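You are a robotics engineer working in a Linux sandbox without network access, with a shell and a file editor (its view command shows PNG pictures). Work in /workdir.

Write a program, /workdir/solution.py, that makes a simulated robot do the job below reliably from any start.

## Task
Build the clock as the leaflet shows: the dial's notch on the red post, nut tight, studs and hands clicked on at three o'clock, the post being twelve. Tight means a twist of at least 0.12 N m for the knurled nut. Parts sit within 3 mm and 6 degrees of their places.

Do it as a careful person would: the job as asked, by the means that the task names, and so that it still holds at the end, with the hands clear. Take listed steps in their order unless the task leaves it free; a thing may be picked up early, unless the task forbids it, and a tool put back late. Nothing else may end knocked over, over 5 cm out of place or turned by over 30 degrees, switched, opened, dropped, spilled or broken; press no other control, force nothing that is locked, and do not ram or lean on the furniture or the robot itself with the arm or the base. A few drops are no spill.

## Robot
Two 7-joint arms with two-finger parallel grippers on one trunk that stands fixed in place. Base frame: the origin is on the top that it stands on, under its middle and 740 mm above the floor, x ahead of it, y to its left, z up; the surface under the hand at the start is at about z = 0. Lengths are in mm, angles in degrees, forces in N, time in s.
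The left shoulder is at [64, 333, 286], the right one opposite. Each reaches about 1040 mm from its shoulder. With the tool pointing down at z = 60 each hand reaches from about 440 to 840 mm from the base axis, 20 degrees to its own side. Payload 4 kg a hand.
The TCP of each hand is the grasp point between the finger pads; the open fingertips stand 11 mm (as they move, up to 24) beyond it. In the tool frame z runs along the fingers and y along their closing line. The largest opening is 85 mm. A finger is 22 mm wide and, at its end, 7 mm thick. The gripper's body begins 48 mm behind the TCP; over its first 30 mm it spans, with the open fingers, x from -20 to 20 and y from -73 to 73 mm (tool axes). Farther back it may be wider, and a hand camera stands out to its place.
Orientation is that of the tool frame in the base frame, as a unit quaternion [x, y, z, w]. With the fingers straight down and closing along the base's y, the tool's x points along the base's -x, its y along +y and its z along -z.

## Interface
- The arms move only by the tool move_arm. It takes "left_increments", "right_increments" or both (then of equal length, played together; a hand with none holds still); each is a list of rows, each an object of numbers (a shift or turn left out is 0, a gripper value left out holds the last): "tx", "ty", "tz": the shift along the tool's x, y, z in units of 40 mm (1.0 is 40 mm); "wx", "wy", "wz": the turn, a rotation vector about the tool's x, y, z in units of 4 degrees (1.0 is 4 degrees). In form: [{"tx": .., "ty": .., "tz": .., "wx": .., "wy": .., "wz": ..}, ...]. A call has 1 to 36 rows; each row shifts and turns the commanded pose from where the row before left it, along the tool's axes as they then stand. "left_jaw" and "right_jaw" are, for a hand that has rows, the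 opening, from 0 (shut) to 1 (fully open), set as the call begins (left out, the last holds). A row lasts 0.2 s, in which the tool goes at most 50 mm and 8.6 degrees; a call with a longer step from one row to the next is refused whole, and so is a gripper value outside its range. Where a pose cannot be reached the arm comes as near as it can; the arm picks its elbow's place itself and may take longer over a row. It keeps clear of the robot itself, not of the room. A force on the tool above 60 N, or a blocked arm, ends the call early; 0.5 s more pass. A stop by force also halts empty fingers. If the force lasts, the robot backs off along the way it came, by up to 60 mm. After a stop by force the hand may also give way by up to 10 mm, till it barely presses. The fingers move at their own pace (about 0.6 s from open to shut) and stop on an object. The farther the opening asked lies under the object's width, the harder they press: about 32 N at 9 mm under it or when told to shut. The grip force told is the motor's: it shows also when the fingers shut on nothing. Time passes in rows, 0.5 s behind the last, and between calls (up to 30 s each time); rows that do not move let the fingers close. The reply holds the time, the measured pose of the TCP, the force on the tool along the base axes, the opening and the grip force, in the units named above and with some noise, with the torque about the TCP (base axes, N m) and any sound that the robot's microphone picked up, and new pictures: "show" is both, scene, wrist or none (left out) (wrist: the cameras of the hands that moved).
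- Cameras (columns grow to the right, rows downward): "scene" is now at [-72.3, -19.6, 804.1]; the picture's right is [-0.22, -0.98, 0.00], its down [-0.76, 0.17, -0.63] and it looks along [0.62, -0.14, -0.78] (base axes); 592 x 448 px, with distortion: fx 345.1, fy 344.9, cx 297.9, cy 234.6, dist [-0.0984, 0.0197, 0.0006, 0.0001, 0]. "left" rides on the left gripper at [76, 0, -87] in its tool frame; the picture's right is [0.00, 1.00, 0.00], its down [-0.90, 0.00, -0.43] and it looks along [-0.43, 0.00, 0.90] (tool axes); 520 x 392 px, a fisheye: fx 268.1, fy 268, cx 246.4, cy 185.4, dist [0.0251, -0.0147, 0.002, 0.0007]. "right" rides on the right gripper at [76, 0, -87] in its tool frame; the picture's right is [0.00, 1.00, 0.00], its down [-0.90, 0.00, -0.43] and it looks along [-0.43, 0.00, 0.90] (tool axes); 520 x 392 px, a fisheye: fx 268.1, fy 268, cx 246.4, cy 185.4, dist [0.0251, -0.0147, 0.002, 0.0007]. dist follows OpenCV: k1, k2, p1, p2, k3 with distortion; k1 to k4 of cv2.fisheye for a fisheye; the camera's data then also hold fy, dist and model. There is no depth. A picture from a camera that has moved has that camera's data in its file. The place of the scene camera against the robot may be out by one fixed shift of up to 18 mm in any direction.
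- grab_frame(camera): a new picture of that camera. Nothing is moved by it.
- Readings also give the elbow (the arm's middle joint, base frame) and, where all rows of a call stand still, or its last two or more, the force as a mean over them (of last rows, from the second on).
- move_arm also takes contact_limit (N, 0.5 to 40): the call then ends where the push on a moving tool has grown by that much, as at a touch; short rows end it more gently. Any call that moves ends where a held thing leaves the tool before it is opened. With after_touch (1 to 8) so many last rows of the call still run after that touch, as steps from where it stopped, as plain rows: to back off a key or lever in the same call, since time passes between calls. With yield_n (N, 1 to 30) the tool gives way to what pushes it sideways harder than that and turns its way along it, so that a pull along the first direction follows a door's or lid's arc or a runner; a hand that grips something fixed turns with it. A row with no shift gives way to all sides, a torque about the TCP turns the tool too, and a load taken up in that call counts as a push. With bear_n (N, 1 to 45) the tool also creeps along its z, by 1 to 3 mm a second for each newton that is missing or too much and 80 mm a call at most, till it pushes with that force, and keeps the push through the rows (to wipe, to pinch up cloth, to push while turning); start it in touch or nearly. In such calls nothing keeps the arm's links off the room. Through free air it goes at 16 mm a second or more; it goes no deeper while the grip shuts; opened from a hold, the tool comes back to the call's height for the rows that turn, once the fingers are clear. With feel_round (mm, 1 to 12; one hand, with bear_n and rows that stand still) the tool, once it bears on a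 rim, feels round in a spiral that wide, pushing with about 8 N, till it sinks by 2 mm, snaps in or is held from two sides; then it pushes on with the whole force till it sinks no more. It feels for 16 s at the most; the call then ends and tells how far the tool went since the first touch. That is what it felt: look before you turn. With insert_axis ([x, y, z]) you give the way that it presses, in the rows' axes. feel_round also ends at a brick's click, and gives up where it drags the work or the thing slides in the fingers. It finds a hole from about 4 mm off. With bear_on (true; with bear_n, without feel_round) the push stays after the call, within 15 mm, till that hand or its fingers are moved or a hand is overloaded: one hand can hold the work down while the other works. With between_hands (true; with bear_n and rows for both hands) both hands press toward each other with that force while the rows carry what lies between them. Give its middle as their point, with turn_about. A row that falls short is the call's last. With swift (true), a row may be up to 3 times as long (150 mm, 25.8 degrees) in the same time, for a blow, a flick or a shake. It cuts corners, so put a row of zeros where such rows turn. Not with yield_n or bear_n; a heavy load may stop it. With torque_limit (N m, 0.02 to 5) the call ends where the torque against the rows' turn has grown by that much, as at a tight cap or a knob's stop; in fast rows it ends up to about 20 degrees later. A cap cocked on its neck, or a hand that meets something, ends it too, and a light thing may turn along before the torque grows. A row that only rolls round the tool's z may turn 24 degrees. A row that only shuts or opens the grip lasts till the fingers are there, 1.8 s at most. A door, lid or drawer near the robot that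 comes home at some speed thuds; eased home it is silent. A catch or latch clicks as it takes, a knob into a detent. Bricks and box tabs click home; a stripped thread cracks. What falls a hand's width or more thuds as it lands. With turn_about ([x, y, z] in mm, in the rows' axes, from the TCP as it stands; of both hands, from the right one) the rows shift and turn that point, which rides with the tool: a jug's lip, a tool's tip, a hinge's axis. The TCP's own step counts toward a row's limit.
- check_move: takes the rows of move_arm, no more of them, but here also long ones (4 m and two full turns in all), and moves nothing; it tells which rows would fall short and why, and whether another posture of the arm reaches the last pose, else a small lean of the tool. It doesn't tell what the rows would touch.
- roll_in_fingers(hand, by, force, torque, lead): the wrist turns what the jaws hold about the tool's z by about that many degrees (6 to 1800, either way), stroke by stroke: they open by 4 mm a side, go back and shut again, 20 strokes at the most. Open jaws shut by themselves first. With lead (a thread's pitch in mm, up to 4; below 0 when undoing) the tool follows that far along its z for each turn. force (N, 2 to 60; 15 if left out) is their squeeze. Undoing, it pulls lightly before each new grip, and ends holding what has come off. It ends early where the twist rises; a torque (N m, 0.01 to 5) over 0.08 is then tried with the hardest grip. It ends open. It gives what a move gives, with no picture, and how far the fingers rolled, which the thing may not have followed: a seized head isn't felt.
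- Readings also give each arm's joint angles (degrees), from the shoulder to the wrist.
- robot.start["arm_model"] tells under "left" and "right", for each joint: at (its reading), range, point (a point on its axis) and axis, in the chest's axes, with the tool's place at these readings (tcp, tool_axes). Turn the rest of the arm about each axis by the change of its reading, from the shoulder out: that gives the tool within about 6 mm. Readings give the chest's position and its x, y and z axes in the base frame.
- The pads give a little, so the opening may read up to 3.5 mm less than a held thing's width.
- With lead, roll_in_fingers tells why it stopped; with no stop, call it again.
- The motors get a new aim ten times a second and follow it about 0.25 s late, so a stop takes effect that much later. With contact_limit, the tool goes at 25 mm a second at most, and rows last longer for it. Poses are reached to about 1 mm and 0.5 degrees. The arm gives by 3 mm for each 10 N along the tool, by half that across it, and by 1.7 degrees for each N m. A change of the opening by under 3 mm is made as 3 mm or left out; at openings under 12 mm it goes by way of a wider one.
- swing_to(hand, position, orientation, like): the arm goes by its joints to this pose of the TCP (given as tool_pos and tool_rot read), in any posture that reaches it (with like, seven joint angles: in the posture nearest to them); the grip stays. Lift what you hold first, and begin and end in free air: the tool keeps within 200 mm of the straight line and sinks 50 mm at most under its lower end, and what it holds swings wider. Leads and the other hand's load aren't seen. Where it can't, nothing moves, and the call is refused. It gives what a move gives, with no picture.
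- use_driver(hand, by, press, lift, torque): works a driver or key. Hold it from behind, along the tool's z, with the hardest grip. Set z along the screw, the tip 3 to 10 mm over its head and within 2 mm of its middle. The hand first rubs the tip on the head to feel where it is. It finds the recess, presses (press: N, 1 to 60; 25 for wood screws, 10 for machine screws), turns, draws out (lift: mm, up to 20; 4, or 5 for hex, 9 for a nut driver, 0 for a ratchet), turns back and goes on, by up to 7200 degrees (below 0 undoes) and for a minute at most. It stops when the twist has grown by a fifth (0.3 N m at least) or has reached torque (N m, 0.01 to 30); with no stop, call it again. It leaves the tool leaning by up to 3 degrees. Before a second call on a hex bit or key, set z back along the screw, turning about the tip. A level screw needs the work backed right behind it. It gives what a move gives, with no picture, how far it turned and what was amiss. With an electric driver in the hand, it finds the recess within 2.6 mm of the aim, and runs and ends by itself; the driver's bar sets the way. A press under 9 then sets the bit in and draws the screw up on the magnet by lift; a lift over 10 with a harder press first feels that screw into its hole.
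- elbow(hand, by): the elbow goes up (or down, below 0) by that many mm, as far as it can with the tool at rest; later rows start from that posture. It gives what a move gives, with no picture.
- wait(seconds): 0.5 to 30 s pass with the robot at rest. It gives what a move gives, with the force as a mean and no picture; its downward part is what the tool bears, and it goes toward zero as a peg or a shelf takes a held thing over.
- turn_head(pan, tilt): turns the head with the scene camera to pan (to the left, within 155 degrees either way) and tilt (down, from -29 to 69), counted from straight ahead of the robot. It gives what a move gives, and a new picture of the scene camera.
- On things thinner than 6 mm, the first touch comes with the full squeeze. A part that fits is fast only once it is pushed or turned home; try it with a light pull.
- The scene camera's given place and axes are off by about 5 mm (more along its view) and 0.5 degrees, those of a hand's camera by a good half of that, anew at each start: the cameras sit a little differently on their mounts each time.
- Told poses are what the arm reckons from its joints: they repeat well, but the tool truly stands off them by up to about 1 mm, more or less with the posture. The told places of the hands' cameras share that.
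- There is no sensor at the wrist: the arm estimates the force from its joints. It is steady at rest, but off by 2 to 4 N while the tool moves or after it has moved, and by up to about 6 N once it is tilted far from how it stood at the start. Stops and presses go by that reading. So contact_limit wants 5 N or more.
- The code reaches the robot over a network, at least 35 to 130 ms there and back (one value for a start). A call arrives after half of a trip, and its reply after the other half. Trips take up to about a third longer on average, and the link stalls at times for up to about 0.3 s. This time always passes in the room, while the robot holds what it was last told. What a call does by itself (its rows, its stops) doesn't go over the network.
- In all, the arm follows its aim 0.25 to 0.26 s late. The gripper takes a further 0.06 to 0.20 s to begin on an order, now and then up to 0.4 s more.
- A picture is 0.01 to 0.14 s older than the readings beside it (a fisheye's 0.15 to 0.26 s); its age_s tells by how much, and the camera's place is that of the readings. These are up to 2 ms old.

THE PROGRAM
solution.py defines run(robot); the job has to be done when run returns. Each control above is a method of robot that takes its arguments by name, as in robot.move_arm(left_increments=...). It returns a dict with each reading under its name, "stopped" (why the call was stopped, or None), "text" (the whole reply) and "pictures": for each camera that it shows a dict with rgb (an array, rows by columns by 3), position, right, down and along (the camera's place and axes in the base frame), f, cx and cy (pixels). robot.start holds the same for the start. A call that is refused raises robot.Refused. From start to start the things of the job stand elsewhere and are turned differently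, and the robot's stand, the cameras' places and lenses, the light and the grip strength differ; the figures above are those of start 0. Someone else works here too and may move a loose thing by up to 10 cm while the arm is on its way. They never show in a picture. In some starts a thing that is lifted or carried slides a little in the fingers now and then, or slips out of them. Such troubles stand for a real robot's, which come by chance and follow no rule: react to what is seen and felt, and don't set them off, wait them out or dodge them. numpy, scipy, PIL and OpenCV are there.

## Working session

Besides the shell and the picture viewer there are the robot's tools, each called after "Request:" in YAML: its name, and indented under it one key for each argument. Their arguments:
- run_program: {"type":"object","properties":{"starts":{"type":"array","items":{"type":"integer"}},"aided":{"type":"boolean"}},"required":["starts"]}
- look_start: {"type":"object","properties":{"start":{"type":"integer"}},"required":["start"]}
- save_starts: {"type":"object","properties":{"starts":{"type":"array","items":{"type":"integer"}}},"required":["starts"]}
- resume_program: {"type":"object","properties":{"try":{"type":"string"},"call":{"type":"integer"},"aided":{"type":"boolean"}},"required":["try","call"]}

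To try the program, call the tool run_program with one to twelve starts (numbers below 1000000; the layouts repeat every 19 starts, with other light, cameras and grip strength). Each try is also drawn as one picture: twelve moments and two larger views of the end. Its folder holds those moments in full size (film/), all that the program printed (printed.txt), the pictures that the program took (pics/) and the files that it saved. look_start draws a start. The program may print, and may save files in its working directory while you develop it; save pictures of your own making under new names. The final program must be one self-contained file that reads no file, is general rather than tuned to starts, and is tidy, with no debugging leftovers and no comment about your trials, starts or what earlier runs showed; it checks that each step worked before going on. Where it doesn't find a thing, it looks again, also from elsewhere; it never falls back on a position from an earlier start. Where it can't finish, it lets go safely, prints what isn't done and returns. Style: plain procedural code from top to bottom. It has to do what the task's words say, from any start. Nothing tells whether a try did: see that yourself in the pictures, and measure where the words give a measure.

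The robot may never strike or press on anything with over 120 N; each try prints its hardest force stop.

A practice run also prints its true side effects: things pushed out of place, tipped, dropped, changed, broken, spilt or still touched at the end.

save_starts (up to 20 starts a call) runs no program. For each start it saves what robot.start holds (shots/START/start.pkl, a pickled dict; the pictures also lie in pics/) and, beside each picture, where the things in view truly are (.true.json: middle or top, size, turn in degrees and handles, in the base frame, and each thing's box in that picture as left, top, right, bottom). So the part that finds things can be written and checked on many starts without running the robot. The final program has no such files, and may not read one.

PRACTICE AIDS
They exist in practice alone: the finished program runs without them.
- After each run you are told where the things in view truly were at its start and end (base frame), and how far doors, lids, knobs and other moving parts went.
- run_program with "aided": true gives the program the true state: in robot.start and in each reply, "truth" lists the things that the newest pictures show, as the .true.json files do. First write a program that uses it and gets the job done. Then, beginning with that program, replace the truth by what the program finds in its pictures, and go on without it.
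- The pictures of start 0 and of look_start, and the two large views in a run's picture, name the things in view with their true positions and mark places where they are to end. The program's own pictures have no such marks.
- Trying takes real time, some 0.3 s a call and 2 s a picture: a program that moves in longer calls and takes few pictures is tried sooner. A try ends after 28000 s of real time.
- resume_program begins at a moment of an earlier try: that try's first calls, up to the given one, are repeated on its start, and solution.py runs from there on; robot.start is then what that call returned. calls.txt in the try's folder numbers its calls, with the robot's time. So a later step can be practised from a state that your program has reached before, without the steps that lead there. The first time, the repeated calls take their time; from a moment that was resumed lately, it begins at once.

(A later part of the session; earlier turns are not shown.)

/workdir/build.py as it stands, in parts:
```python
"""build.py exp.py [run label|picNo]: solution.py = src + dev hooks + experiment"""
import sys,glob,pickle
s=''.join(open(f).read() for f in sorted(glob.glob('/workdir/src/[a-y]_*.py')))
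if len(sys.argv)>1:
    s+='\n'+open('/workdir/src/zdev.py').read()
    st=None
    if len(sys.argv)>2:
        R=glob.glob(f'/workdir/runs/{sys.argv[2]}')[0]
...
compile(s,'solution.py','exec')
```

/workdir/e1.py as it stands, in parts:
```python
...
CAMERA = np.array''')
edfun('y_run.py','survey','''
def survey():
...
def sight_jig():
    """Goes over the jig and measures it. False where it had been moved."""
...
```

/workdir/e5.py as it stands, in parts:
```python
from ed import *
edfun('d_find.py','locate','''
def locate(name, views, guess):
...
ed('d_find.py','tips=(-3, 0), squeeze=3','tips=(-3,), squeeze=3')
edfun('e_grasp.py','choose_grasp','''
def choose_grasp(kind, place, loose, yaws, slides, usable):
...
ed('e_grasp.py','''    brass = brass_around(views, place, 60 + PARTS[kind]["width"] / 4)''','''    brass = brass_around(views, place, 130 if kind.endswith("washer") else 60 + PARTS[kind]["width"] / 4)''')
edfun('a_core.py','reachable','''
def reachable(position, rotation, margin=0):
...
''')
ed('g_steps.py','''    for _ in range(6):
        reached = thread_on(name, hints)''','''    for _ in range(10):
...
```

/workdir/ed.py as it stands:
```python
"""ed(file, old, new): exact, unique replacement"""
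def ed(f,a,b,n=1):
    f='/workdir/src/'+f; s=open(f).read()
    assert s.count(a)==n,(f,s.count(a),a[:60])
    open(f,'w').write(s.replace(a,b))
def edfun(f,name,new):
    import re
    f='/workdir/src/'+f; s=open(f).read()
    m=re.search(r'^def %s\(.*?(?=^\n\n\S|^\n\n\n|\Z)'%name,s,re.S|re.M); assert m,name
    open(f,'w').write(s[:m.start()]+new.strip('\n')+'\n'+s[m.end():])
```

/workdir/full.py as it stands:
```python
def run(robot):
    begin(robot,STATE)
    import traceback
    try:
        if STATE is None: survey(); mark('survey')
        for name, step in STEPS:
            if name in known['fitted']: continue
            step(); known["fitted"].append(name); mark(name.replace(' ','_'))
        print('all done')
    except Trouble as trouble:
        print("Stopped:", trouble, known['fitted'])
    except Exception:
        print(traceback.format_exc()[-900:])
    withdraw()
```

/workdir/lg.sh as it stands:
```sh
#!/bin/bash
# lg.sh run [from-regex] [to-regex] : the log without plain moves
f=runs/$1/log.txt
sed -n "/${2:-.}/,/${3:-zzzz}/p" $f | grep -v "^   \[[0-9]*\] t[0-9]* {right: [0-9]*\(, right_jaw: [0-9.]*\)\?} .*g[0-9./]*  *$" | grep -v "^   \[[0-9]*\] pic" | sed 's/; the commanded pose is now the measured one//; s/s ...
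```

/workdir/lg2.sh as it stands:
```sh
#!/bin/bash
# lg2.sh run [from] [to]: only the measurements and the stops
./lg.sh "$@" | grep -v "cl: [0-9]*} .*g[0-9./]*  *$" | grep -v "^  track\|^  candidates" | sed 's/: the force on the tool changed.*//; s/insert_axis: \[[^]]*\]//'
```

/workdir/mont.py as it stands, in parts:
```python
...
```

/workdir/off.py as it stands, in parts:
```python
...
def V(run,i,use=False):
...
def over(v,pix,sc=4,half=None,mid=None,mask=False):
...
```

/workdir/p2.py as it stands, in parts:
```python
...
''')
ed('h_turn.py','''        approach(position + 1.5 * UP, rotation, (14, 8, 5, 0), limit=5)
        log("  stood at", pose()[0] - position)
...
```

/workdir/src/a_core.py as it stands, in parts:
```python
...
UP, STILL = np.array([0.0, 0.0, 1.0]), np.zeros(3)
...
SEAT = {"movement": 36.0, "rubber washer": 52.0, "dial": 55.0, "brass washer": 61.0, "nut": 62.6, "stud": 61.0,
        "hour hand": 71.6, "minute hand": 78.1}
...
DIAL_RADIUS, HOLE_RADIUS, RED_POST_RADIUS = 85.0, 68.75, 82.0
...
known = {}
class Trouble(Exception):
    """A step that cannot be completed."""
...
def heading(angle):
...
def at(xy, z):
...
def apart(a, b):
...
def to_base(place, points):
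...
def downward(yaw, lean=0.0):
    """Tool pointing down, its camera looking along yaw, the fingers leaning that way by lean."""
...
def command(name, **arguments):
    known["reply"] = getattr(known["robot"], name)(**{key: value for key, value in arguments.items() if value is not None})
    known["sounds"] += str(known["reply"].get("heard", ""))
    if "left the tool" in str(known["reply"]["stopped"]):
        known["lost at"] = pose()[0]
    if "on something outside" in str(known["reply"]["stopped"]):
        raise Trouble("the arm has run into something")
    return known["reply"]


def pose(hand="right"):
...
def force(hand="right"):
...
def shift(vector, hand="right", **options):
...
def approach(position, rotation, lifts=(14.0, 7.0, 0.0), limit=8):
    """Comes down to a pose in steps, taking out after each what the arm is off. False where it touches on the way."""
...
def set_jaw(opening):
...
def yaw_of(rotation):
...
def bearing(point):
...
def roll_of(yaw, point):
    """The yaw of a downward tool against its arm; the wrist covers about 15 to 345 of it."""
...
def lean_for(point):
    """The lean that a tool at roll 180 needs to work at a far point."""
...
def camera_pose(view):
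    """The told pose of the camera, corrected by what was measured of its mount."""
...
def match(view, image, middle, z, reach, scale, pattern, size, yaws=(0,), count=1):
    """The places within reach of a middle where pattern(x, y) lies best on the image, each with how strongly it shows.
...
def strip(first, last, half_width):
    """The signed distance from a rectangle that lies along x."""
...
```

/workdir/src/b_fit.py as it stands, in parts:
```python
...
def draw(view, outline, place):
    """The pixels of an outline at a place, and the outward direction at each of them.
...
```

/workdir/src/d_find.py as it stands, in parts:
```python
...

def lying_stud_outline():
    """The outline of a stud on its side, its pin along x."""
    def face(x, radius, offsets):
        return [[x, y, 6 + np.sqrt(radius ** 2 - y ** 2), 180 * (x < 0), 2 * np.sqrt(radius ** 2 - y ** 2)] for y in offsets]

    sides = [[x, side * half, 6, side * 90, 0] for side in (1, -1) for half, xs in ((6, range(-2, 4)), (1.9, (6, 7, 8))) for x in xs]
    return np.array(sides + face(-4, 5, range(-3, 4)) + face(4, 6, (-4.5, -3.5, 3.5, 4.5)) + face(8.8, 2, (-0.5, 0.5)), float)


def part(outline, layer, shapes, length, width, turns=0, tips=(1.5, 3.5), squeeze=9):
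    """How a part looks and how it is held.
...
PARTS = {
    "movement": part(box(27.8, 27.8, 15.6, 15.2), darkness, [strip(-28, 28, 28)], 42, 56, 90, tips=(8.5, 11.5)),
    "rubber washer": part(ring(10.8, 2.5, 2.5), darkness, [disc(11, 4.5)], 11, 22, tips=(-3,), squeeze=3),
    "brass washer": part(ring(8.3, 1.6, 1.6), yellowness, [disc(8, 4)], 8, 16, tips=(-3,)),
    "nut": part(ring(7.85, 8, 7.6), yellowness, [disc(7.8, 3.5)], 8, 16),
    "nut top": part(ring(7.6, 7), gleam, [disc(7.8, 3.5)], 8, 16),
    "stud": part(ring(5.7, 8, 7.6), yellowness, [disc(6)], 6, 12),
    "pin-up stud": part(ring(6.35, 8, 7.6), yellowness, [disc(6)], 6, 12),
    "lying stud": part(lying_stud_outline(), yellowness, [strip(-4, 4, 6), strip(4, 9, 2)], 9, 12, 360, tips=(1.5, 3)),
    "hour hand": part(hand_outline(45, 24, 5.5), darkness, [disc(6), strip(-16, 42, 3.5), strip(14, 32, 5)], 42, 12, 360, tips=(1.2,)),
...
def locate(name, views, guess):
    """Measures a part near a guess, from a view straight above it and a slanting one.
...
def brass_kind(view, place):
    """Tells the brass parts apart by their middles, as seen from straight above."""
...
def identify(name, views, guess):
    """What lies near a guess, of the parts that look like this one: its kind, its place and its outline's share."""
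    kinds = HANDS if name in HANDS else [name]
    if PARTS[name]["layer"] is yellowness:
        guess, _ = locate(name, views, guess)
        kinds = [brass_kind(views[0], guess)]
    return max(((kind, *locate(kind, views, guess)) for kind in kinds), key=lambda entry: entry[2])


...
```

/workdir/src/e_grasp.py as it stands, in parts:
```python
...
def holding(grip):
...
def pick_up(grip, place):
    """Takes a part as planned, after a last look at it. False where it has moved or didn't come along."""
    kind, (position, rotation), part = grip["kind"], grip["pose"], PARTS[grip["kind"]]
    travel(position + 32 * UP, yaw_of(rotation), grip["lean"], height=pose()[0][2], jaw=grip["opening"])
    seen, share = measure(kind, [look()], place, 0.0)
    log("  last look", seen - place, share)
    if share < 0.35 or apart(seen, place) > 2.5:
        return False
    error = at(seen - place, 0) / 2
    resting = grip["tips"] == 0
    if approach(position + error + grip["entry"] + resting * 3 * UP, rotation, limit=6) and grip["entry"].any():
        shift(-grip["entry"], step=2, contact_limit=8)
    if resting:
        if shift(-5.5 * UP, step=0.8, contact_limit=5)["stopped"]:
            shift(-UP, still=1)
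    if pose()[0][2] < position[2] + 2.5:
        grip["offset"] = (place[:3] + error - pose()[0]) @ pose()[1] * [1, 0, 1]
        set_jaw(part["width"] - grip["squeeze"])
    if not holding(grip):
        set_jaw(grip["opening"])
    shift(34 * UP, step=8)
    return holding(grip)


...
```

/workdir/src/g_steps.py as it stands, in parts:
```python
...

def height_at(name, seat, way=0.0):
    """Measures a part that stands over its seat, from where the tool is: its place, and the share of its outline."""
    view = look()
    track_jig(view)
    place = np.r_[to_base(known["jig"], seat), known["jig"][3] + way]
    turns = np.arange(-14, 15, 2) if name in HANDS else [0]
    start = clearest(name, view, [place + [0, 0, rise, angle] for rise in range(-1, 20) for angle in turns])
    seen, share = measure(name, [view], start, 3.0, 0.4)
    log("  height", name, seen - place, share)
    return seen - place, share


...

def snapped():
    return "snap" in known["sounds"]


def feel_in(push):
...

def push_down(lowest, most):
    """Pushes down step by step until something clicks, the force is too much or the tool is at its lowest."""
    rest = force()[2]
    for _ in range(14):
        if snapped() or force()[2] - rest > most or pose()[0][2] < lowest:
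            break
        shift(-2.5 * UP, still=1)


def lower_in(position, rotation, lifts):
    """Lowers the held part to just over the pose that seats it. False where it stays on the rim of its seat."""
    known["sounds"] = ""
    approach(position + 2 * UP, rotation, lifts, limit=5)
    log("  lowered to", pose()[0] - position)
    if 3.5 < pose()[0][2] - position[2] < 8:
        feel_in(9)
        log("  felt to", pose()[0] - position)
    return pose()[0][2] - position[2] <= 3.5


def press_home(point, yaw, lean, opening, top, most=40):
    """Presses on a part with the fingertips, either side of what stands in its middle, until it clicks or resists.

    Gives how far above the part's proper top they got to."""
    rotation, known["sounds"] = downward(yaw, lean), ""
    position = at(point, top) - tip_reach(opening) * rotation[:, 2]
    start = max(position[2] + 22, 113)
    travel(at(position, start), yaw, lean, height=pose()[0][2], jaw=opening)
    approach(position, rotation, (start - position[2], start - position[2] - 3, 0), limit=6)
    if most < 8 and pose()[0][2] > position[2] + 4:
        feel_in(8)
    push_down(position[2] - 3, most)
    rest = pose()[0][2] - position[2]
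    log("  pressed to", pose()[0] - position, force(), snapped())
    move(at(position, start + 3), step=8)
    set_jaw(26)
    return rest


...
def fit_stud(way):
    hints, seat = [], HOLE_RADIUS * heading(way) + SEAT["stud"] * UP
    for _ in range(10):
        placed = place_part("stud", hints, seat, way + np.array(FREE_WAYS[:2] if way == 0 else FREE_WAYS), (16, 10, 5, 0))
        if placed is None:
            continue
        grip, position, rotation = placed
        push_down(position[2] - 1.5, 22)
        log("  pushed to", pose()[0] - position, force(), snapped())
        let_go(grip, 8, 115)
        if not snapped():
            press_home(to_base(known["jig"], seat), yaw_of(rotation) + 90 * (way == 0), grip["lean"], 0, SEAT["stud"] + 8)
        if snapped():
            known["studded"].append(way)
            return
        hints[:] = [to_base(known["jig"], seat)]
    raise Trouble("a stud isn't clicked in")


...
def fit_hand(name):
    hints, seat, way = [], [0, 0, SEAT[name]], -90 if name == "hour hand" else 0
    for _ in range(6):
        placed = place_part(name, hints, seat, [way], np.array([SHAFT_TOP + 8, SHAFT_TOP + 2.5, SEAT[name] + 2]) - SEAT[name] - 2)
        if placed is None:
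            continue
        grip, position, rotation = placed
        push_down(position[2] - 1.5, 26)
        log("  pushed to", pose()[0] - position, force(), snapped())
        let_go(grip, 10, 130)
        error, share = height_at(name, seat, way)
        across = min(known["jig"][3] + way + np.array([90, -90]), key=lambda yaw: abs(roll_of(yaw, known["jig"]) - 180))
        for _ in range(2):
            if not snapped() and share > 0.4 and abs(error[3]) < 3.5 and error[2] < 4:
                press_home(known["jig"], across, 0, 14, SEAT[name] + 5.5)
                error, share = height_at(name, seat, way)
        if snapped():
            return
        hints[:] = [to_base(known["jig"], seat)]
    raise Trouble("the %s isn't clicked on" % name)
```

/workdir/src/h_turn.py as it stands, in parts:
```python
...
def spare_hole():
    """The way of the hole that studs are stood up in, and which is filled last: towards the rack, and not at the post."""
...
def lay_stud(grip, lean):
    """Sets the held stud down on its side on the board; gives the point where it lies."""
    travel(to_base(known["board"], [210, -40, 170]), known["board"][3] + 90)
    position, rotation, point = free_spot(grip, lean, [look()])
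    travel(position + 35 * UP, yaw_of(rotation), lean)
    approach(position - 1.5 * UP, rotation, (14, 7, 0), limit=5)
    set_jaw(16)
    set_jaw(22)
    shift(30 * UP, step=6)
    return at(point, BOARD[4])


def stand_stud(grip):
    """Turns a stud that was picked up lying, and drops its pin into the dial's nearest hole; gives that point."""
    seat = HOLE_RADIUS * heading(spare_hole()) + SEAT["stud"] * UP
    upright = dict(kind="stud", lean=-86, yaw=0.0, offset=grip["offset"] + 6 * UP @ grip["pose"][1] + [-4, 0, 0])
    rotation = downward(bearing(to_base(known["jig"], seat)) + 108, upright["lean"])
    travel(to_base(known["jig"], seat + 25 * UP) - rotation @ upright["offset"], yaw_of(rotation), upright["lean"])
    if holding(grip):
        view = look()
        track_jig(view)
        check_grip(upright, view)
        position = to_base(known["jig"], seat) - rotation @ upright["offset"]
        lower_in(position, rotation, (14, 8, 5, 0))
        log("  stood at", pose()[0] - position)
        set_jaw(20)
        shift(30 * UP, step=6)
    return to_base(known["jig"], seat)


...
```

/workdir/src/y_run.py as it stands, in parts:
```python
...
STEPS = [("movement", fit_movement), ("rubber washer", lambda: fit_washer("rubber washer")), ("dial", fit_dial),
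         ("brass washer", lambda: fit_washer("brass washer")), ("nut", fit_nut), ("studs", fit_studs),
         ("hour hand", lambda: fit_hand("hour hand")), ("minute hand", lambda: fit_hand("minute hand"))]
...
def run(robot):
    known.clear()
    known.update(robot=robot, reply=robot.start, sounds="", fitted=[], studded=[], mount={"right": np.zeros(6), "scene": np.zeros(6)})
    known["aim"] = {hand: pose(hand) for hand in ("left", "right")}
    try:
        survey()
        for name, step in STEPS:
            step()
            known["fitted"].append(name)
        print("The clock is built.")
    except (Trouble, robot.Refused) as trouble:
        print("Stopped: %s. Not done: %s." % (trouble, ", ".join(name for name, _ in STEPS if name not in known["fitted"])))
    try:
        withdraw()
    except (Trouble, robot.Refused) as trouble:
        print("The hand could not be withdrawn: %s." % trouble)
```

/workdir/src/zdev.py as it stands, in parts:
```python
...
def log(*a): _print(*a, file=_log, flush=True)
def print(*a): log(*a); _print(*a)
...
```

```bash
cd /workdir; python - <<'E'
import re,glob,collections,numpy as np
d=collections.defaultdict(list)
for f in glob.glob('runs/036*/log.txt')+glob.glob('runs/023*/log.txt'):
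    kind=None
    for l in open(f):
        m=re.match(r'  found ([a-z -]+) \[',l)
        if m: kind=m.group(1)
        m=re.match(r'  last look \[(.*)\] ([\d.]+)',l)
        if m: 
            v=np.array(m.group(1).split(),float); d[kind].append((round(float(m.group(2)),2),round(float(np.hypot(*v[:2])),1)))
for k,v in d.items(): print(k,len(v),sorted(v)[:7],'max shift',sorted(x[1] for x in v)[-3:])
E
grep -h "pushed to\|pressed to" runs/036*/log.txt | awk '{print}' | sed 's/  */ /g' | grep -v "True" | cut -c1-80 | head -30; grep -h "pressed to" runs/036*/log.txt | sed 's/  */ /g' | head -30
```

```text
movement 25 [(0.02, 4.0), (0.17, 4.9), (0.71, 0.5), (0.79, 0.1), (0.79, 0.4), (0.83, 0.2), (0.87, 1.0)] max shift [1.1, 4.0, 4.9]
rubber washer 23 [(0.71, 0.4), (0.71, 0.8), (0.71, 1.0), (0.79, 0.5), (0.82, 0.5), (0.82, 0.5), (0.82, 0.7)] max shift [0.9, 0.9, 1.0]
brass washer 21 [(0.32, 1.0), (0.36, 0.2), (0.39, 0.2), (0.39, 0.2), (0.43, 0.4), (0.43, 0.6), (0.46, 0.2)] max shift [0.6, 0.8, 1.0]
nut 20 [(0.32, 0.5), (0.36, 0.5), (0.36, 0.5), (0.36, 0.7), (0.36, 1.0), (0.39, 0.3), (0.39, 0.4)] max shift [0.7, 0.9, 1.0]
stud 80 [(0.32, 0.0), (0.43, 0.3), (0.43, 0.5), (0.46, 0.5), (0.5, 0.1), (0.5, 0.3), (0.5, 0.3)] max shift [0.9, 1.1, 1.7]
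hour hand 21 [(0.76, 0.5), (0.78, 0.3), (0.8, 0.3), (0.8, 0.3), (0.8, 0.5), (0.8, 0.8), (0.84, 0.7)] max shift [0.8, 0.8, 1.0]
minute hand 20 [(0.77, 1.4), (0.82, 0.4), (0.82, 1.0), (0.84, 0.5), (0.84, 0.6), (0.85, 0.0), (0.85, 0.5)] max shift [0.8, 1.0, 1.4]
pin-up stud 12 [(0.32, 0.2), (0.32, 0.8), (0.36, 0.3), (0.36, 0.9), (0.37, 1.0), (0.39, 0.3), (0.39, 0.7)] max shift [0.9, 0.9, 1.0]
lying stud 12 [(0.39, 0.4), (0.45, 0.3), (0.45, 0.4), (0.48, 0.6), (0.52, 0.2), (0.52, 0.4), (0.52, 0.4)] max shift [0.6, 0.6, 1.0]
 pushed to [ 1.62 0.68 -2.3 ] [-4.7 -1.7 15.9] False
 pushed to [ 0.78 0.14 -1.7 ] [-5.9 0.6 14.9] False
 pushed to [ 1.1 -0.08 -2.1 ] [-4.2 -0.1 17.5] False
 pushed to [ 1.17 -1.06 -2.7 ] [-7.8 9.7 19. ] False
 pushed to [ 0.62 0.13 -2.81] [-5. 0. 16.6] False
 pressed to [ 0.59 -0.29 0. ] [-4. 0.9 6.6] False
 pushed to [ 1.09 1.45 -1.7 ] [-6.7 2.2 16.2] False
 pushed to [ 0.08 0.62 -1.6 ] [-10.4 2.8 21.4] False
 pushed to [ 0.85 -0.06 -2.2 ] [-3. 0.8 13.2] False
 pushed to [ 0.47 -0.57 -1.09] [-7.7 0.2 24.7] False
 pushed to [-0.37 -2.39 -2.6 ] [-5.4 0.8 15.1] False
 pushed to [ 1.24 0.57 -2.59] [-5.1 1.3 16. ] False
 pushed to [-2.13 1.12 -1.71] [-0.8 0. 0.6] False
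 pushed to [ 0.61 0.32 -1.8 ] [-6.8 1.3 17. ] False
 pushed to [ 0.23 -0.6 -3.3 ] [-4.9 0.2 17.4] False
 pushed to [ 0.32 -0.95 -2.6 ] [-6. 0.6 22.9] False
 pressed to [-0.21 0.31 0.1 ] [-3.1 0.3 9.4] False
 pushed to [ 0.49 -0.01 -0.01] [-8.1 1. 22.6] False
 pressed to [ 6.42 -0.09 3.05] [-7.7 0.9 45.8] False
 pressed to [0.27 0.11 0.3 ] [-1. -0.3 9.7] False
 pushed to [ 0.38 -1.07 -1.1 ] [-8.5 -0.5 24.9] False
 pushed to [ 0.54 -0.49 -1.6 ] [-5.3 -0.2 19.1] False
 pushed to [ 1.34 -0.94 -1.6 ] [-4.6 1.3 18.9] False
 pushed to [ 1.3 -1.25 -3.1 ] [-6.3 0.5 17.8] False
 pressed to [ 0.43 0.26 -1.15] [-5.9 0.5 14.3] True
 pressed to [ 0.15 -0.33 -0.95] [-4.6 1.4 13.2] True
 pressed to [ 0.3 -0.43 -1.15] [-5.9 -0.8 17.2] True
 pressed to [ 1.05 0.65 -1.18] [-6.7 2.2 18.8] True
 pressed to [ 0.59 -0.29 0. ] [-4. 0.9 6.6] False
 pressed to [ 1.19 -0.25 -0.45] [-6.1 1.2 17.1] True
 pressed to [ 0.15 0.44 -0.55] [-8.2 1.6 18.4] True
 pressed to [ 0.6 -0.05 -0.15] [-4.9 0.5 15.9] True
 pressed to [-0.25 -0.55 -0.55] [-6.9 2.2 19. ] True
 pressed to [ 1.11 -0.41 -0.28] [-6.7 -0.1 20.2] True
 pressed to [ 0.51 0.42 -0.95] [-7.5 2.5 19.9] True
 pressed to [ 0.88 -0.19 -1.01] [-7.5 1.8 16.9] True
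 pressed to [ 0.41 -0.28 -1.01] [-5.7 2.2 14. ] True
 pressed to [ 1.07 -0.31 -1.08] [-9.9 2.1 22.8] True
 pressed to [ 1.04 -0.25 -0.48] [-7.2 0.3 22.5] True
 pressed to [-0.21 0.31 0.1 ] [-3.1 0.3 9.4] False
 pressed to [ 6.42 -0.09 3.05] [-7.7 0.9 45.8] False
 pressed to [0.27 0.11 0.3 ] [-1. -0.3 9.7] False
 pressed to [ 0.61 -0.5 -0.25] [-3.6 0.3 15.8] True
 pressed to [ 2.4 -1.03 -0.08] [-2.6 0.5 22. ] True
 pressed to [ 1.08 0.84 -0.58] [-5.8 1.9 22.8] True
 pressed to [ 0.63 0.07 -0.48] [-6.8 3.2 20. ] True
```

```bash
cd /workdir; python - <<'E'
from ed import *
ed('e_grasp.py','if share < 0.35 or apart(seen, place) > 2.5:','if share < 0.24 or apart(seen, place) > 2.5:')
ed('a_core.py','''    known["sounds"] += str(known["reply"].get("heard", ""))
''','''    heard = str(known["reply"].get("heard", ""))
    known["clicks"] += heard.count("snap") - heard.count("pop")
''')
edfun('g_steps.py','snapped','''def snapped():
    """Whether more parts have clicked on, and not popped off again, than had been counted before."""
    return known["clicks"] > known["counted"]
''')
edfun('g_steps.py','push_down','''def push_down(lowest, most):
    """Pushes down step by step, giving way sideways, until something clicks, the force is too much or the tool is at its lowest."""
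    rest = force()
    for _ in range(16):
        load = force() - rest
        if snapped() or load[2] > most or pose()[0][2] < lowest:
            break
        shift(at(np.clip(0.15 * load, -0.8, 0.8), -2.5), still=1)
''')
ed('g_steps.py','''    known["sounds"] = ""
    approach(position + 2 * UP''','''    known["counted"] = known["clicks"]
    approach(position + 2 * UP''')
ed('g_steps.py','''    rotation, known["sounds"] = downward(yaw, lean), ""
''','''    rotation, known["counted"] = downward(yaw, lean), known["clicks"]
''')
edfun('g_steps.py','fit_studs','''def press_stud(way):
    """Presses on the stud in a hole with the shut fingers, which stay clear of the red post."""
    jig = known["jig"]
    yaw = min(jig[3] + way + np.array([90, -90]), key=lambda yaw: abs(roll_of(yaw, jig) - 180))
    press_home(to_base(jig, HOLE_RADIUS * heading(way)), yaw, 0, 0, SEAT["stud"] + 8, 32)


def fit_studs():
    for way in sorted((0, 90, 180, 270), key=lambda way: way == spare_hole()):
        fit_stud(way)
    for way in known["studded"]:
        if known["clicks"] < 4:
            sight_jig()
            press_stud(way)
    if known["clicks"] < 4:
        raise Trouble("a stud has come loose")
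''')
ed('g_steps.py','''            press_home(to_base(known["jig"], seat), yaw_of(rotation) + 90 * (way == 0), grip["lean"], 0, SEAT["stud"] + 8)
''','''            press_stud(way)
''')
ed('y_run.py','sounds="", ','clicks=0, counted=0, ')
ed('zdev.py','sounds="", ','clicks=0, counted=0, ')
ed('h_turn.py','''    approach(position - 1.5 * UP, rotation, (14, 7, 0), limit=5)
    set_jaw(16)
    set_jaw(22)
    shift(30 * UP, step=6)
''','''    if holding(grip):
        approach(position - 1.5 * UP, rotation, (14, 7, 0), limit=5)
        set_jaw(16)
        set_jaw(22)
        shift(30 * UP, step=6)
''')
E
grep -n "sounds" src/*.py; grep -h "lean" runs/036*/log.txt | grep -o "'lean': [-0-9]*" | sort | uniq -c; grep -c "^  found" runs/036*/log.txt
```

```text
      6 'lean': -6
    125 'lean': 0
runs/036_start62/log.txt:17
runs/036_start63/log.txt:16
runs/036_start64/log.txt:13
runs/036_start65/log.txt:12
runs/036_start67/log.txt:11
runs/036_start68/log.txt:13
runs/036_start69/log.txt:21
runs/036_start70/log.txt:11
runs/036_start71/log.txt:14
runs/036_start72/log.txt:11
runs/036_start73/log.txt:11
```

```bash
cd /workdir; python - <<'E'
from ed import *
edfun('g_steps.py','press_stud','''def press_stud(way):
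    """Presses on the stud in a hole with the shut fingers, turned so that they miss the red post."""
    point = to_base(known["jig"], HOLE_RADIUS * heading(way))
    yaw = bearing(point) + 180 if way else across(way)
    press_home(point, yaw, lean_for(point), 0, SEAT["stud"] + 8, 32)
''')
ed('g_steps.py','''def height_at(''','''def across(way):
    """The tool's yaw across a direction of the clock, the one of the two that suits the wrist better."""
    return min(known["jig"][3] + way + np.array([90, -90]), key=lambda yaw: abs(roll_of(yaw, known["jig"]) - 180))


def height_at(''')
ed('g_steps.py','''        across = min(known["jig"][3] + way + np.array([90, -90]), key=lambda yaw: abs(roll_of(yaw, known["jig"]) - 180))
''','')
ed('g_steps.py','press_home(known["jig"], across, 0, 14','press_home(known["jig"], across(way), 0, 14')
E
python build.py full.py; for s in 62 63; do W=150 ./lg2.sh 036_start$s | grep -v "last look\|in hand\|grasp\|lowered\|pushed\|height\|snap" | head -70 | cut -c1-130 | grep -v "STOP"; done | head -120
```

```text
   [1] t3 {left: 9} p[330.6, 218.7, 380.2] e[ 0.6 -1.3  0.2] F[0.6, 0.7, 0.6] g85.2/0.0  
   [3] t12 swing_to{hand: right} p[500.1, -330.4, 380.0] e[ 66.7 318.3  10. ] F[-0.6, 0.2, 1.0] g85.2/0.1  
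board [ 705. -434.    6.  136.] 0.287514328956604
jig [ 648.3  -431.85    0.     51.02] [ 0.21 -0.08 -0.94 -0.04  0.17  0.06] 1.0
rack [ 524.92 -217.14   18.    135.17] 1.0
== mark survey call 16
  found movement [ 717.97 -251.16    6.3    32.62   -0.27   -1.22] 1.0
  found movement [ 703.52 -251.04   21.64   33.16    9.35   -1.51] 0.2403846153846154
  found movement [ 665.02 -209.55    6.34   33.57    0.14   -0.9 ] 1.0
  movement at [ 0.68  0.46 -0.7 ]
  movement seat [ 0.56  0.07 33.3   0.1 ] 0.9464285714285714 [ 0.69 -0.06  0.   38.93] 0.675
== mark movement call 56
  found rubber washer [ 591.37 -178.33   14.72    0.  ] 0.9821428571428571
  threaded to 56.59651457858561 [-0.42  0.68  4.6 ]
== mark rubber_washer call 81
  dial [ 842.7  -591.64   36.    190.4 ] 0.9595959595959596
  pinch rooms [24, 23, 22, 16, -1, -16, -26, -27, -25, -15]
  dial way 295.16712672103415 final 294.07788801537004 missing 131.7645939776633
  dial [ 845.98 -589.97   36.    262.26] 0.9494949494949495
  pinch rooms [24, 23, 22, 19, 1, -12, -24, -26, -26, -18]
  dial way 295.16712672103415 final 294.07788801537004 missing 59.90581536096141
  dial [ 847.65 -588.74   36.    324.92] 0.9494949494949495
  pinch rooms [25, 23, 22, 22, 3, -10, -23, -25, -26, -19]
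  dial way 295.16712672103415 final 294.07788801537004 missing -2.7547992006171285
  dial on jig [ -0.4    1.33  54.82 358.78  -0.08   0.14] 0.8418079096045198
== mark dial call 120
  found nut [ 612.99 -288.53    5.39    0.  ] 0.8035714285714286
  found brass washer [ 555.88 -143.36   15.01    0.  ] 0.9107142857142857
  threaded to 64.60010412258129 [0.09 0.04 3.6 ]
== mark brass_washer call 149
  found nut [ 613.06 -288.64    5.76    0.  ] 0.8035714285714286
  threaded to 68.19918169336741 [-0.38 -0.4   5.6 ]
   [180] t324 roll_in_fingers{hand: right, by: 1800, force: 20, torque: 0.18, lead: 0.75} p[647.4, -431.9, 88.8] e[-0.7 -1.9 -2.2]
   [187] t398 roll_in_fingers{hand: right, by: 1800, force: 20, torque: 0.18, lead: 0.75} p[648.5, -432.1, 88.3] e[ 1.8 -0.3 -2.8]
   [194] t441 roll_in_fingers{hand: right, by: 1800, force: 20, torque: 0.18, lead: 0.75} p[647.8, -431.9, 89.1] e[-0.1 -0.1 -1.5]
== mark nut call 196
  found stud [ 620.63 -150.42   10.77    0.  ] 0.875
  found stud [ 484.93 -225.43   10.36    0.  ] 0.8035714285714286
  pressed to [ 0.43  0.26 -1.15] [-5.9  0.5 14.3] True
  found stud [ 510.42 -259.64   10.41    0.  ] 0.9642857142857143
  pressed to [ 0.15 -0.33 -0.95] [-4.6  1.4 13.2] True
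  found stud [ 525.84 -118.3    10.39    0.  ] 0.8928571428571429
  pressed to [ 0.3  -0.43 -1.15] [-5.9 -0.8 17.2] True
== mark studs call 344
  found hour hand [ 522.31 -325.34   16.72  134.98    0.     -1.49] 0.8444444444444444
   [365] t681 {right: 4, bear_n: 9, feel_round: 2.5, } p[649.1, -432.5,
  felt to [ 0.77 -0.66 -0.5 ]
  found hour hand [ 648.42 -432.97   70.69  225.77    0.     -3.31] 0.8333333333333334
  pressed to [ 1.05  0.65 -1.18] [-6.7  2.2 18.8] True
== mark hour_hand call 411
  found hour hand [ 648.51 -432.57   69.91  231.46    0.     -2.61] 0.8111111111111111
  found hour hand [ 633.61 -451.25   69.85   51.92    0.     -0.1 ] 0.39325842696629215
  found hour hand [ 620.35 -471.33   70.38   57.77    0.     -0.65] 0.4166666666666667
  found minute hand [ 483.   -364.66   15.96  135.02    0.     -1.14] 0.8947368421052632
== mark minute_hand call 454
all done
   [1] t2 {left: 6} p[330.4, 220.0, 380.4] e[0.4 0.  0.4] F[0.2, 0.4, 2.2] g85.3/0.0  
   [3] t12 swing_to{hand: right} p[500.4, -329.7, 379.9] e[125.8 143.    9.9] F[-2.4, 1.7, -0.3] g85.3/0.0  
board [ 663. -350.    6.  136.] 0.2815713882446289
jig [ 643.71 -380.89    0.     45.74] [ 0.92 -1.83 -1.27 -0.05  0.14  0.02] 0.9981167608286252
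rack [ 483.11 -166.65   18.    135.63] 1.0
== mark survey call 16
  found movement [ 621.32 -164.38    5.91    9.41   -1.38    2.61] 0.9903846153846154
  movement at [ 0.48 -0.63  5.5 ]
  movement seat [-0.25  0.4  33.63 -0.07] 0.6964285714285714 [ -0.34   0.46   0.   134.2 ] 0.625
== mark movement call 44
  found rubber washer [ 549.38 -127.19   15.09    0.  ] 0.9821428571428571
  threaded to 70.8993199319716 [ 0.83  0.37 18.9 ]
  pressed to [ 0.59 -0.29  0.  ] [-4.   0.9  6.6] False
== mark rubber_washer call 79
  dial [ 803.97 -538.74   36.    190.79] 0.9595959595959596
  pinch rooms [15, 10, 7, 5, -5, -19, -20, -17, -5, 5]
  dial way 290.6285855152031 final 288.7834864953488 missing 36.84346764380416
  dial [ 805.48 -539.48   36.    227.32] 0.9191919191919192
  pinch rooms [16, 11, 8, 6, -5, -19, -20, -19, -5, 5]
  dial way 295.6285855152031 final 288.7834864953488 missing 5.308691616365309
  dial on jig [ -0.12   0.49  55.1  360.45  -0.07  -0.05] 0.8524590163934426
== mark dial call 110
  found nut [ 523.18 -245.03    6.54    0.  ] 0.7678571428571429
  found brass washer [513.84 -92.55  14.04   0.  ] 0.875
  threaded to 70.59806919487563 [ 0.57 -0.13  9.6 ]
   [138] t218 {right: 4, bear_n: 8, feel_round: 2.5, } p[637.6, -380.
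== mark brass_washer call 140
  found nut [ 523.12 -245.04    6.95    0.  ] 0.6964285714285714
  threaded to 68.30165319764868 [0.64 0.19 5.7 ]
   [172] t315 roll_in_fingers{hand: right, by: 1800, force: 20, torque: 0.18, lead: 0.75} p[643.3, -381.8, 88.6] e[ 1.  -0.5 -2.5]
   [179] t389 roll_in_fingers{hand: right, by: 1800, force: 20, torque: 0.18, lead: 0.75} p[642.2, -381.2, 89.1] e[-1.   1.  -1.7]
   [186] t431 roll_in_fingers{hand: right, by: 1800, force: 20, torque: 0.18, lead: 0.75} p[642.8, -380.0, 90.1] e[-0.5  0.3 -1. ]
== mark nut call 188
  found pin-up stud [ 520.15 -153.17    4.85    0.  ] 0.6785714285714286
  free spot 12.680749587918392 [ 130. -110.   13.] -392.5872604583344
  found lying stud [ 642.62 -191.48    5.94  100.19] 0.7580645161290323
  stood at [ 0.36 -0.26  2.1 ]
  found stud [ 593.   -332.36   61.82    0.  ] 0.8392857142857143
  pressed to [ 1.19 -0.25 -0.45] [-6.1  1.2 17.1] True
  found stud [ 399.1  -114.52   10.77    0.  ] 0.8571428571428571
   [288] t583 {right: 4, bear_n: 9, feel_round: 2.5, } p[693.0, -426.7
  felt to [-0.32  0.82 -1.4 ]
  pressed to [ 0.15  0.44 -0.55] [-8.2  1.6 18.4] True
  found stud [ 424.43 -189.96   10.28    0.  ] 0.8928571428571429
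  pressed to [ 0.6  -0.05 -0.15] [-4.9  0.5 15.9] True
  found stud [ 536.31 -187.69   11.86    0.  ] 1.0
  pressed to [-0.25 -0.55 -0.55] [-6.9  2.2 19. ] True
== mark studs call 384
  found hour hand [ 481.02 -274.48   16.79  135.4     0.     -1.68] 0.8666666666666667
   [406] t735 {right: 4, bear_n: 9, feel_round: 2.5, } p[642.7, -381.2, 
  felt to [-1.37 -1.89  0.3 ]
  pressed to [ 1.11 -0.41 -0.28] [-6.7 -0.1 20.2] True
== mark hour_hand call 426
  found hour hand [ 642.93 -380.1    71.82  137.19    0.     -0.82] 0.8555555555555555
  found hour hand [ 625.69 -364.24   70.6   318.01    0.      0.  ] 0.37777777777777777
  found minute hand [ 672.62 -413.58   59.84  183.7     0.      0.74] 0.2982456140350877
  found minute hand [ 442.59 -313.6    15.61  135.66    0.     -0.78] 0.9035087719298246
== mark minute_hand call 469
all done
```

```bash
cd /workdir; W=170 ./lg2.sh 033_start55 "DROP rubber" | head -24 | cut -c1-170; grep -n "rubber" runs/033_start55/truth.txt | sed 's/^\([0-9]*:pic [0-9]*\).*\(rubber washer[^;]*\).*/\1 \2/' | tail -32 | awk 'NR%3==0'
```

```text
DROP rubber washer 142 (array([  31., -182.,   12.]), [463.0, -271.0, 12.0], 32)
  found rubber washer [ 462.6  -270.32    2.45    0.  ] 0.5
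  grasp {'lean': -54, 'yaw': 40.0, 'offset': [-11.4, 0.0, 23.4], 'tips': 0, 'entry': [-0.0, -0.0, -0.0], 'squeeze': 2.1, 'room': -5.8, 'opening': 26.5} 40.0
  last look [-0.32  0.82  0.    0.    0.    0.  ] 0.5263157894736842
   [86] t116 {right: 4, cl: 6} p[472.2, -262.4, 40.7] e[ 0.8 -0.2 10. ] F[-2.3, 2.5, 0.9] g26.7/0.0 STOP3
   [87] t117 {right: 7, cl: 5} p[472.2, -262.4, 40.7] e[0.  0.  5.5] F[-2.3, 2.4, 0.6] g26.7/0.5 STOP5
  found rubber washer [ 462.84 -269.29    8.6     0.  ] 0.5714285714285714
  grasp {'lean': -54, 'yaw': 30.0, 'offset': [-11.4, 0.0, 23.4], 'tips': 0, 'entry': [-0.0, -0.0, -0.0], 'squeeze': 2.1, 'room': -4.2, 'opening': 26.5} 29.999999999999986
  last look [0.26 0.56 0.   0.   0.   0.  ] 0.5238095238095238
   [99] t137 {right: 4, cl: 6} p[473.5, -263.6, 43.6] e[-0.2 -0.2  8.8] F[-2.0, -0.3, 0.3] g26.7/0.0 STOP3
   [100] t139 {right: 7, cl: 5} p[473.7, -263.1, 43.2] e[0.2 0.5 5.1] F[-1.7, 0.3, 0.1] g26.7/0.1 STOP5
  found rubber washer [ 462.74 -269.38    8.02    0.  ] 0.5
  grasp {'lean': -54, 'yaw': 40.0, 'offset': [-11.4, 0.0, 23.4], 'tips': 0, 'entry': [-0.0, -0.0, -0.0], 'squeeze': 2.1, 'room': -5.8, 'opening': 26.5} 40.0
  last look [-0.23 -0.26  0.    0.    0.    0.  ] 0.4444444444444444
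   [112] t159 {right: 4, cl: 6} p[471.5, -261.8, 40.2] e[-0.2 -0.3  9.2] F[-1.7, 1.1, -0.8] g26.7/0.0 STOP3
   [113] t160 {right: 7, cl: 5} p[471.5, -261.8, 40.2] e[0.  0.  5.5] F[-1.8, 1.1, -1.0] g26.7/0.4 STOP5
  found rubber washer [ 462.82 -269.35    8.75    0.  ] 0.6071428571428571
  grasp {'lean': -54, 'yaw': 30.0, 'offset': [-11.4, -0.0, 23.4], 'tips': 0, 'entry': [-0.0, -0.0, -0.0], 'squeeze': 2.1, 'room': -4.2, 'opening': 26.5} 29.99999999999998
  last look [0.38 0.4  0.   0.   0.   0.  ] 0.5217391304347826
   [125] t180 {right: 4, cl: 6} p[473.1, -262.8, 42.7] e[-1.1  0.   7.9] F[-2.1, 1.8, 0.6] g26.4/0.1 STOP3
   [126] t182 {right: 7, cl: 5} p[473.1, -262.7, 42.6] e[0.  0.1 5.4] F[-2.1, 1.9, 0.6] g26.4/0.1 STOP5
  found rubber washer [ 462.69 -269.54    8.62    0.  ] 0.5535714285714286
  grasp {'lean': -54, 'yaw': 30.0, 'offset': [-11.4, -0.0, 23.4], 'tips': 0, 'entry': [-0.0, -0.0, -0.0], 'squeeze': 2.1, 'room': -4.1, 'opening': 26.5} 29.99999999999998
  last look [0.39 0.51 0.   0.   0.   0.  ] 0.5714285714285714
25:pic 25 rubber washer [536.0, -111.0, 17.0] y135.0 t0
28:pic 28 rubber washer [463.0, -271.0, 12.0] y143.0 t32
31:pic 31 rubber washer [463.0, -271.0, 12.0] y143.0 t32
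34:pic 34 rubber washer [463.0, -271.0, 12.0] y143.0 t31
37:pic 37 rubber washer [463.0, -271.0, 12.0] y143.0 t31
40:pic 40 rubber washer [463.0, -271.0, 12.0] y142.0 t31
43:pic 43 rubber washer [463.0, -271.0, 12.0] y142.0 t30
46:pic 46 rubber washer [463.0, -271.0, 12.0] y141.0 t30
49:pic 49 rubber washer [463.0, -271.0, 12.0] y141.0 t30
52:pic 52 rubber washer [463.0, -271.0, 12.0] y140.0 t30
```

```bash
cd /workdir; cat off.py h3.py; grep -n "DROP nut" -A12 runs/033_start61/log.txt | cut -c1-160
```

```text
"""offline helpers: load the program's source and saved views"""
import pickle,glob,sys,cv2,numpy as np,time
np.set_printoptions(linewidth=200,suppress=True,precision=2)
for _f in sorted(glob.glob('/workdir/src/[a-y]_*.py')): exec(compile(open(_f).read(),_f,'exec'))
from mont import mont
known['mount']={c:np.zeros(6) for c in ('left','right','scene')}
def R(run): return run if '/' in run else glob.glob(f'/workdir/runs/{run}')[0]
def V(run,i,use=False):
    v=pickle.load(open(f'{R(run)}/v{i:03d}.pkl','rb'))
    v["image"]=cv2.GaussianBlur(np.asarray(v["rgb"],np.float32),(0,0),0.6); v["free"]=np.ones(v["image"].shape[:2],np.uint8)
    if use:
        known.update(v['known'])
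        if isinstance(known.get('landmark',[0])[0],str): known['landmark']=globals()[known['landmark'][0]],known['landmark'][1]
    if v['camera']!='scene': mask_gripper(v)
    return v
def TR(run):
    T={}
    for t in pickle.load(open(R(run)+'/truth.pkl','rb')).values(): T.setdefault(t['name'],[]).append(t)
    return T
def over(v,pix,sc=4,half=None,mid=None,mask=False):
    pix=np.concatenate(pix) if isinstance(pix,list) else pix
    im=v['rgb'][:,:,::-1].copy()
    if mask: im[v['free']==0]=im[v['free']==0]//2+np.array([40,0,0],np.uint8)
    mid=(pix.min(0)+pix.max(0))/2 if mid is None else np.array(mid,float)
    half=int((pix.max(0)-pix.min(0)).max()/2+8) if half is None else half
    o=np.round(mid).astype(int)-half
    im=cv2.warpAffine(im,np.array([[sc,0,-o[0]*sc],[0,sc,-o[1]*sc]],float),(int(2*half*sc),int(2*half*sc)),flags=cv2.INTER_CUBIC)
    for u in (pix-o)*sc: cv2.circle(im,(int(round(u[0])),int(round(u[1]))),1,(0,255,0),-1)
    return im
RUNS=['006_start1','006_start12']+['007_start%d'%s for s in (4,7,13,14,15,18)]
def log(*a): pass
known['fitted']=[]
def true_offset(p): return np.zeros(3)
from ih import *
ims=[]
for run,k in (('027_start56',0),('023_start54',0),('027_start56',1)):
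    L=open(f'runs/{run}/log.txt').read()
    if 'DROP' in L: L=L[L.index('DROP'):]
    pics=[int(x) for x in re.findall(r"pic (\d+) right \['close_views'",L)][2*k:2*k+2]
    vs=[V(run,i,True) for i in pics]
    o=camera_pose(vs[0])[0]; g=np.r_[o[:2],10,0]
    print(run,pics,g,[t for t in truth_at(run,pics[0]) if t[0]=='clock movement'])
    for reach in (15,30): print(spot('movement',vs[0],g,10,reach,0.8))
    kind,p,sh=identify('movement',vs,g); print(p,sh)
    ims+=[over(v,draw(v,PARTS['movement']['outline'],p)[0],sc=2,half=90) for v in vs]
cv2.imwrite('v/m.png',np.vstack([np.hstack(ims[0::2]),np.hstack(ims[1::2])]))
315:DROP nut 165 (array([  26., -198.,   13.]), [489.0, -348.0, 13.0], 90)
316-   [242] t344 {right: 16, right_jaw: 1.0} p[529.1, -377.1, 189.9] e[ 0.3 -0.1 -0.1] F[0.4, -0.2, 1.5] g85.0/0.1  
317-   [243] pic 71 right ['look_out', 'guesses']
318-  candidates nut [(0.17, [197.0, 51.0, 10.0]), (0.1, [274.0, -111.0, 10.0]), (0.09, [327.0, -60.0, 10.0]), (0.08, [268.0, -49.0, 10.0]), (0.06, [195.0, -71.
319-   [244] t346 {right: 6, right_jaw: 1.0} p[422.2, -383.4, 120.7] e[-0.6  0.1  0.7] F[0.7, -0.8, 0.5] g85.0/0.0  
320-   [245] pic 72 right ['close_views', 'find']
321-   [246] t347 {right: 4} p[490.9, -348.7, 119.0] e[ 0.7 -0.4 -1. ] F[0.2, -0.5, 0.5] g85.0/0.1  
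322-   [247] pic 73 right ['close_views', 'find']
323-  found lying stud [ 488.21 -349.27    9.07    6.78] 0.45161290322580644
324-   [248] t349 {right: 6, right_jaw: 1.0} p[505.8, -256.7, 191.0] e[-0.2  0.5  1. ] F[0.7, -1.6, 1.3] g85.0/0.1  
325-   [249] pic 74 right ['look_out', 'guesses']
326-  candidates nut [(0.12, [197.0, 51.0, 10.0]), (0.07, [271.0, -52.0, 10.0]), (0.06, [331.0, -57.0, 10.0]), (0.06, [189.0, -69.0, 10.0]), (0.05, [277.0, -109
327-   [250] t351 {right: 5, right_jaw: 1.0} p[455.0, -275.8, 84.6] e[-0.5 -0.5 -0.4] F[0.5, -0.2, -0.2] g85.0/0.0  
```

```bash
cd /workdir; python - <<'E'
from ed import *
edfun('d_find.py','lying_stud_outline','''def lying_outline(*stages):
    """The outline of a turned part on its side, from its stages along x: where each begins and ends, and its radius."""
    axis, rows = stages[0][2], []
    for first, last, radius in stages:
        rows += [[x, side * radius, axis, side * 90, 0] for side in (1, -1) for x in np.arange(first + 1.5, last - 0.5)]
    for x, radius, covered in [(stages[0][0], axis, 0)] + [(last, radius, inner[2]) for (_, last, radius), inner in zip(stages, stages[1:] + ((0, 0, 0),))]:
        offsets = [y for y in np.arange(0.5 - axis // 1, axis) if covered + 1 < abs(y) + (not covered) and abs(y) < radius - 1]
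        rows += [[x, y, axis + np.sqrt(radius ** 2 - y ** 2), 180 * (x < 0), 2 * np.sqrt(radius ** 2 - y ** 2)] for y in offsets]
    return np.array(rows, float)
''') if 0 else None
edfun('d_find.py','lying_stud_outline','''def end_face(x, radius, height, offsets):
    """Edge points on an end face of a round part that lies along x, its axis at this height."""
    return [[x, y, height + np.sqrt(radius ** 2 - y ** 2), 180 * (x < 0), 2 * np.sqrt(radius ** 2 - y ** 2)] for y in offsets]


def flanks(radius, height, offsets):
    """Edge points on both sides of a round part that lies along x."""
    return [[x, side * radius, height, side * 90, 0] for side in (1, -1) for x in offsets]


LYING_STUD = np.array(flanks(6, 6, range(-2, 4)) + flanks(1.9, 6, (6, 7, 8)) + end_face(-4, 5, 6, range(-3, 4))
                      + end_face(4, 6, 6, (-4.5, -3.5, 3.5, 4.5)) + end_face(8.8, 2, 6, (-0.5, 0.5)), float)
LYING_NUT = np.array(flanks(7.8, 8, range(-2, 3)) + end_face(-4, 7.8, 8, range(-5, 6)) + end_face(4, 7.8, 8, range(-5, 6)), float)
''')
ed('d_find.py','part(lying_stud_outline(), ','part(LYING_STUD, ')
ed('d_find.py','''    "stud": part(''','''    "lying nut": part(LYING_NUT, yellowness, [strip(-4, 4, 8)], 9, 16, 180, tips=(3, 5)),
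    "stud": part(''')
ed('d_find.py','''        kinds = [brass_kind(views[0], guess)]
''','''        kinds = [brass_kind(views[0], guess)]
        kinds += ["lying nut"] * (name == "nut" and kinds != ["nut"])
''')
E
cat > h4.py <<'E'
from ih import *
run='033_start61'
vs=[V(run,i,True) for i in (72,73)]
o=camera_pose(vs[0])[0]; g=np.r_[o[:2],10,0]
ims=[]
for k in ('lying nut','lying stud','nut'):
    p,sh=locate(k,vs,g); print(k,p,sh)
    ims+=[over(v,draw(v,PARTS[k]['outline'],p)[0],sc=5,half=35) for v in vs]
print(identify('nut',vs,g))
cv2.imwrite('v/m.png',np.vstack([np.hstack(ims[0::2]),np.hstack(ims[1::2])]))
E
python h4.py
```

```text
lying nut [ 488.34 -348.02    5.43    2.04] 0.734375
lying stud [ 488.23 -349.21    9.18    6.48] 0.4838709677419355
nut [ 485.44 -348.28    7.21    0.  ] 0.26785714285714285
('lying nut', array([ 488.34, -348.01,    5.44,    2.03]), 0.734375)
```

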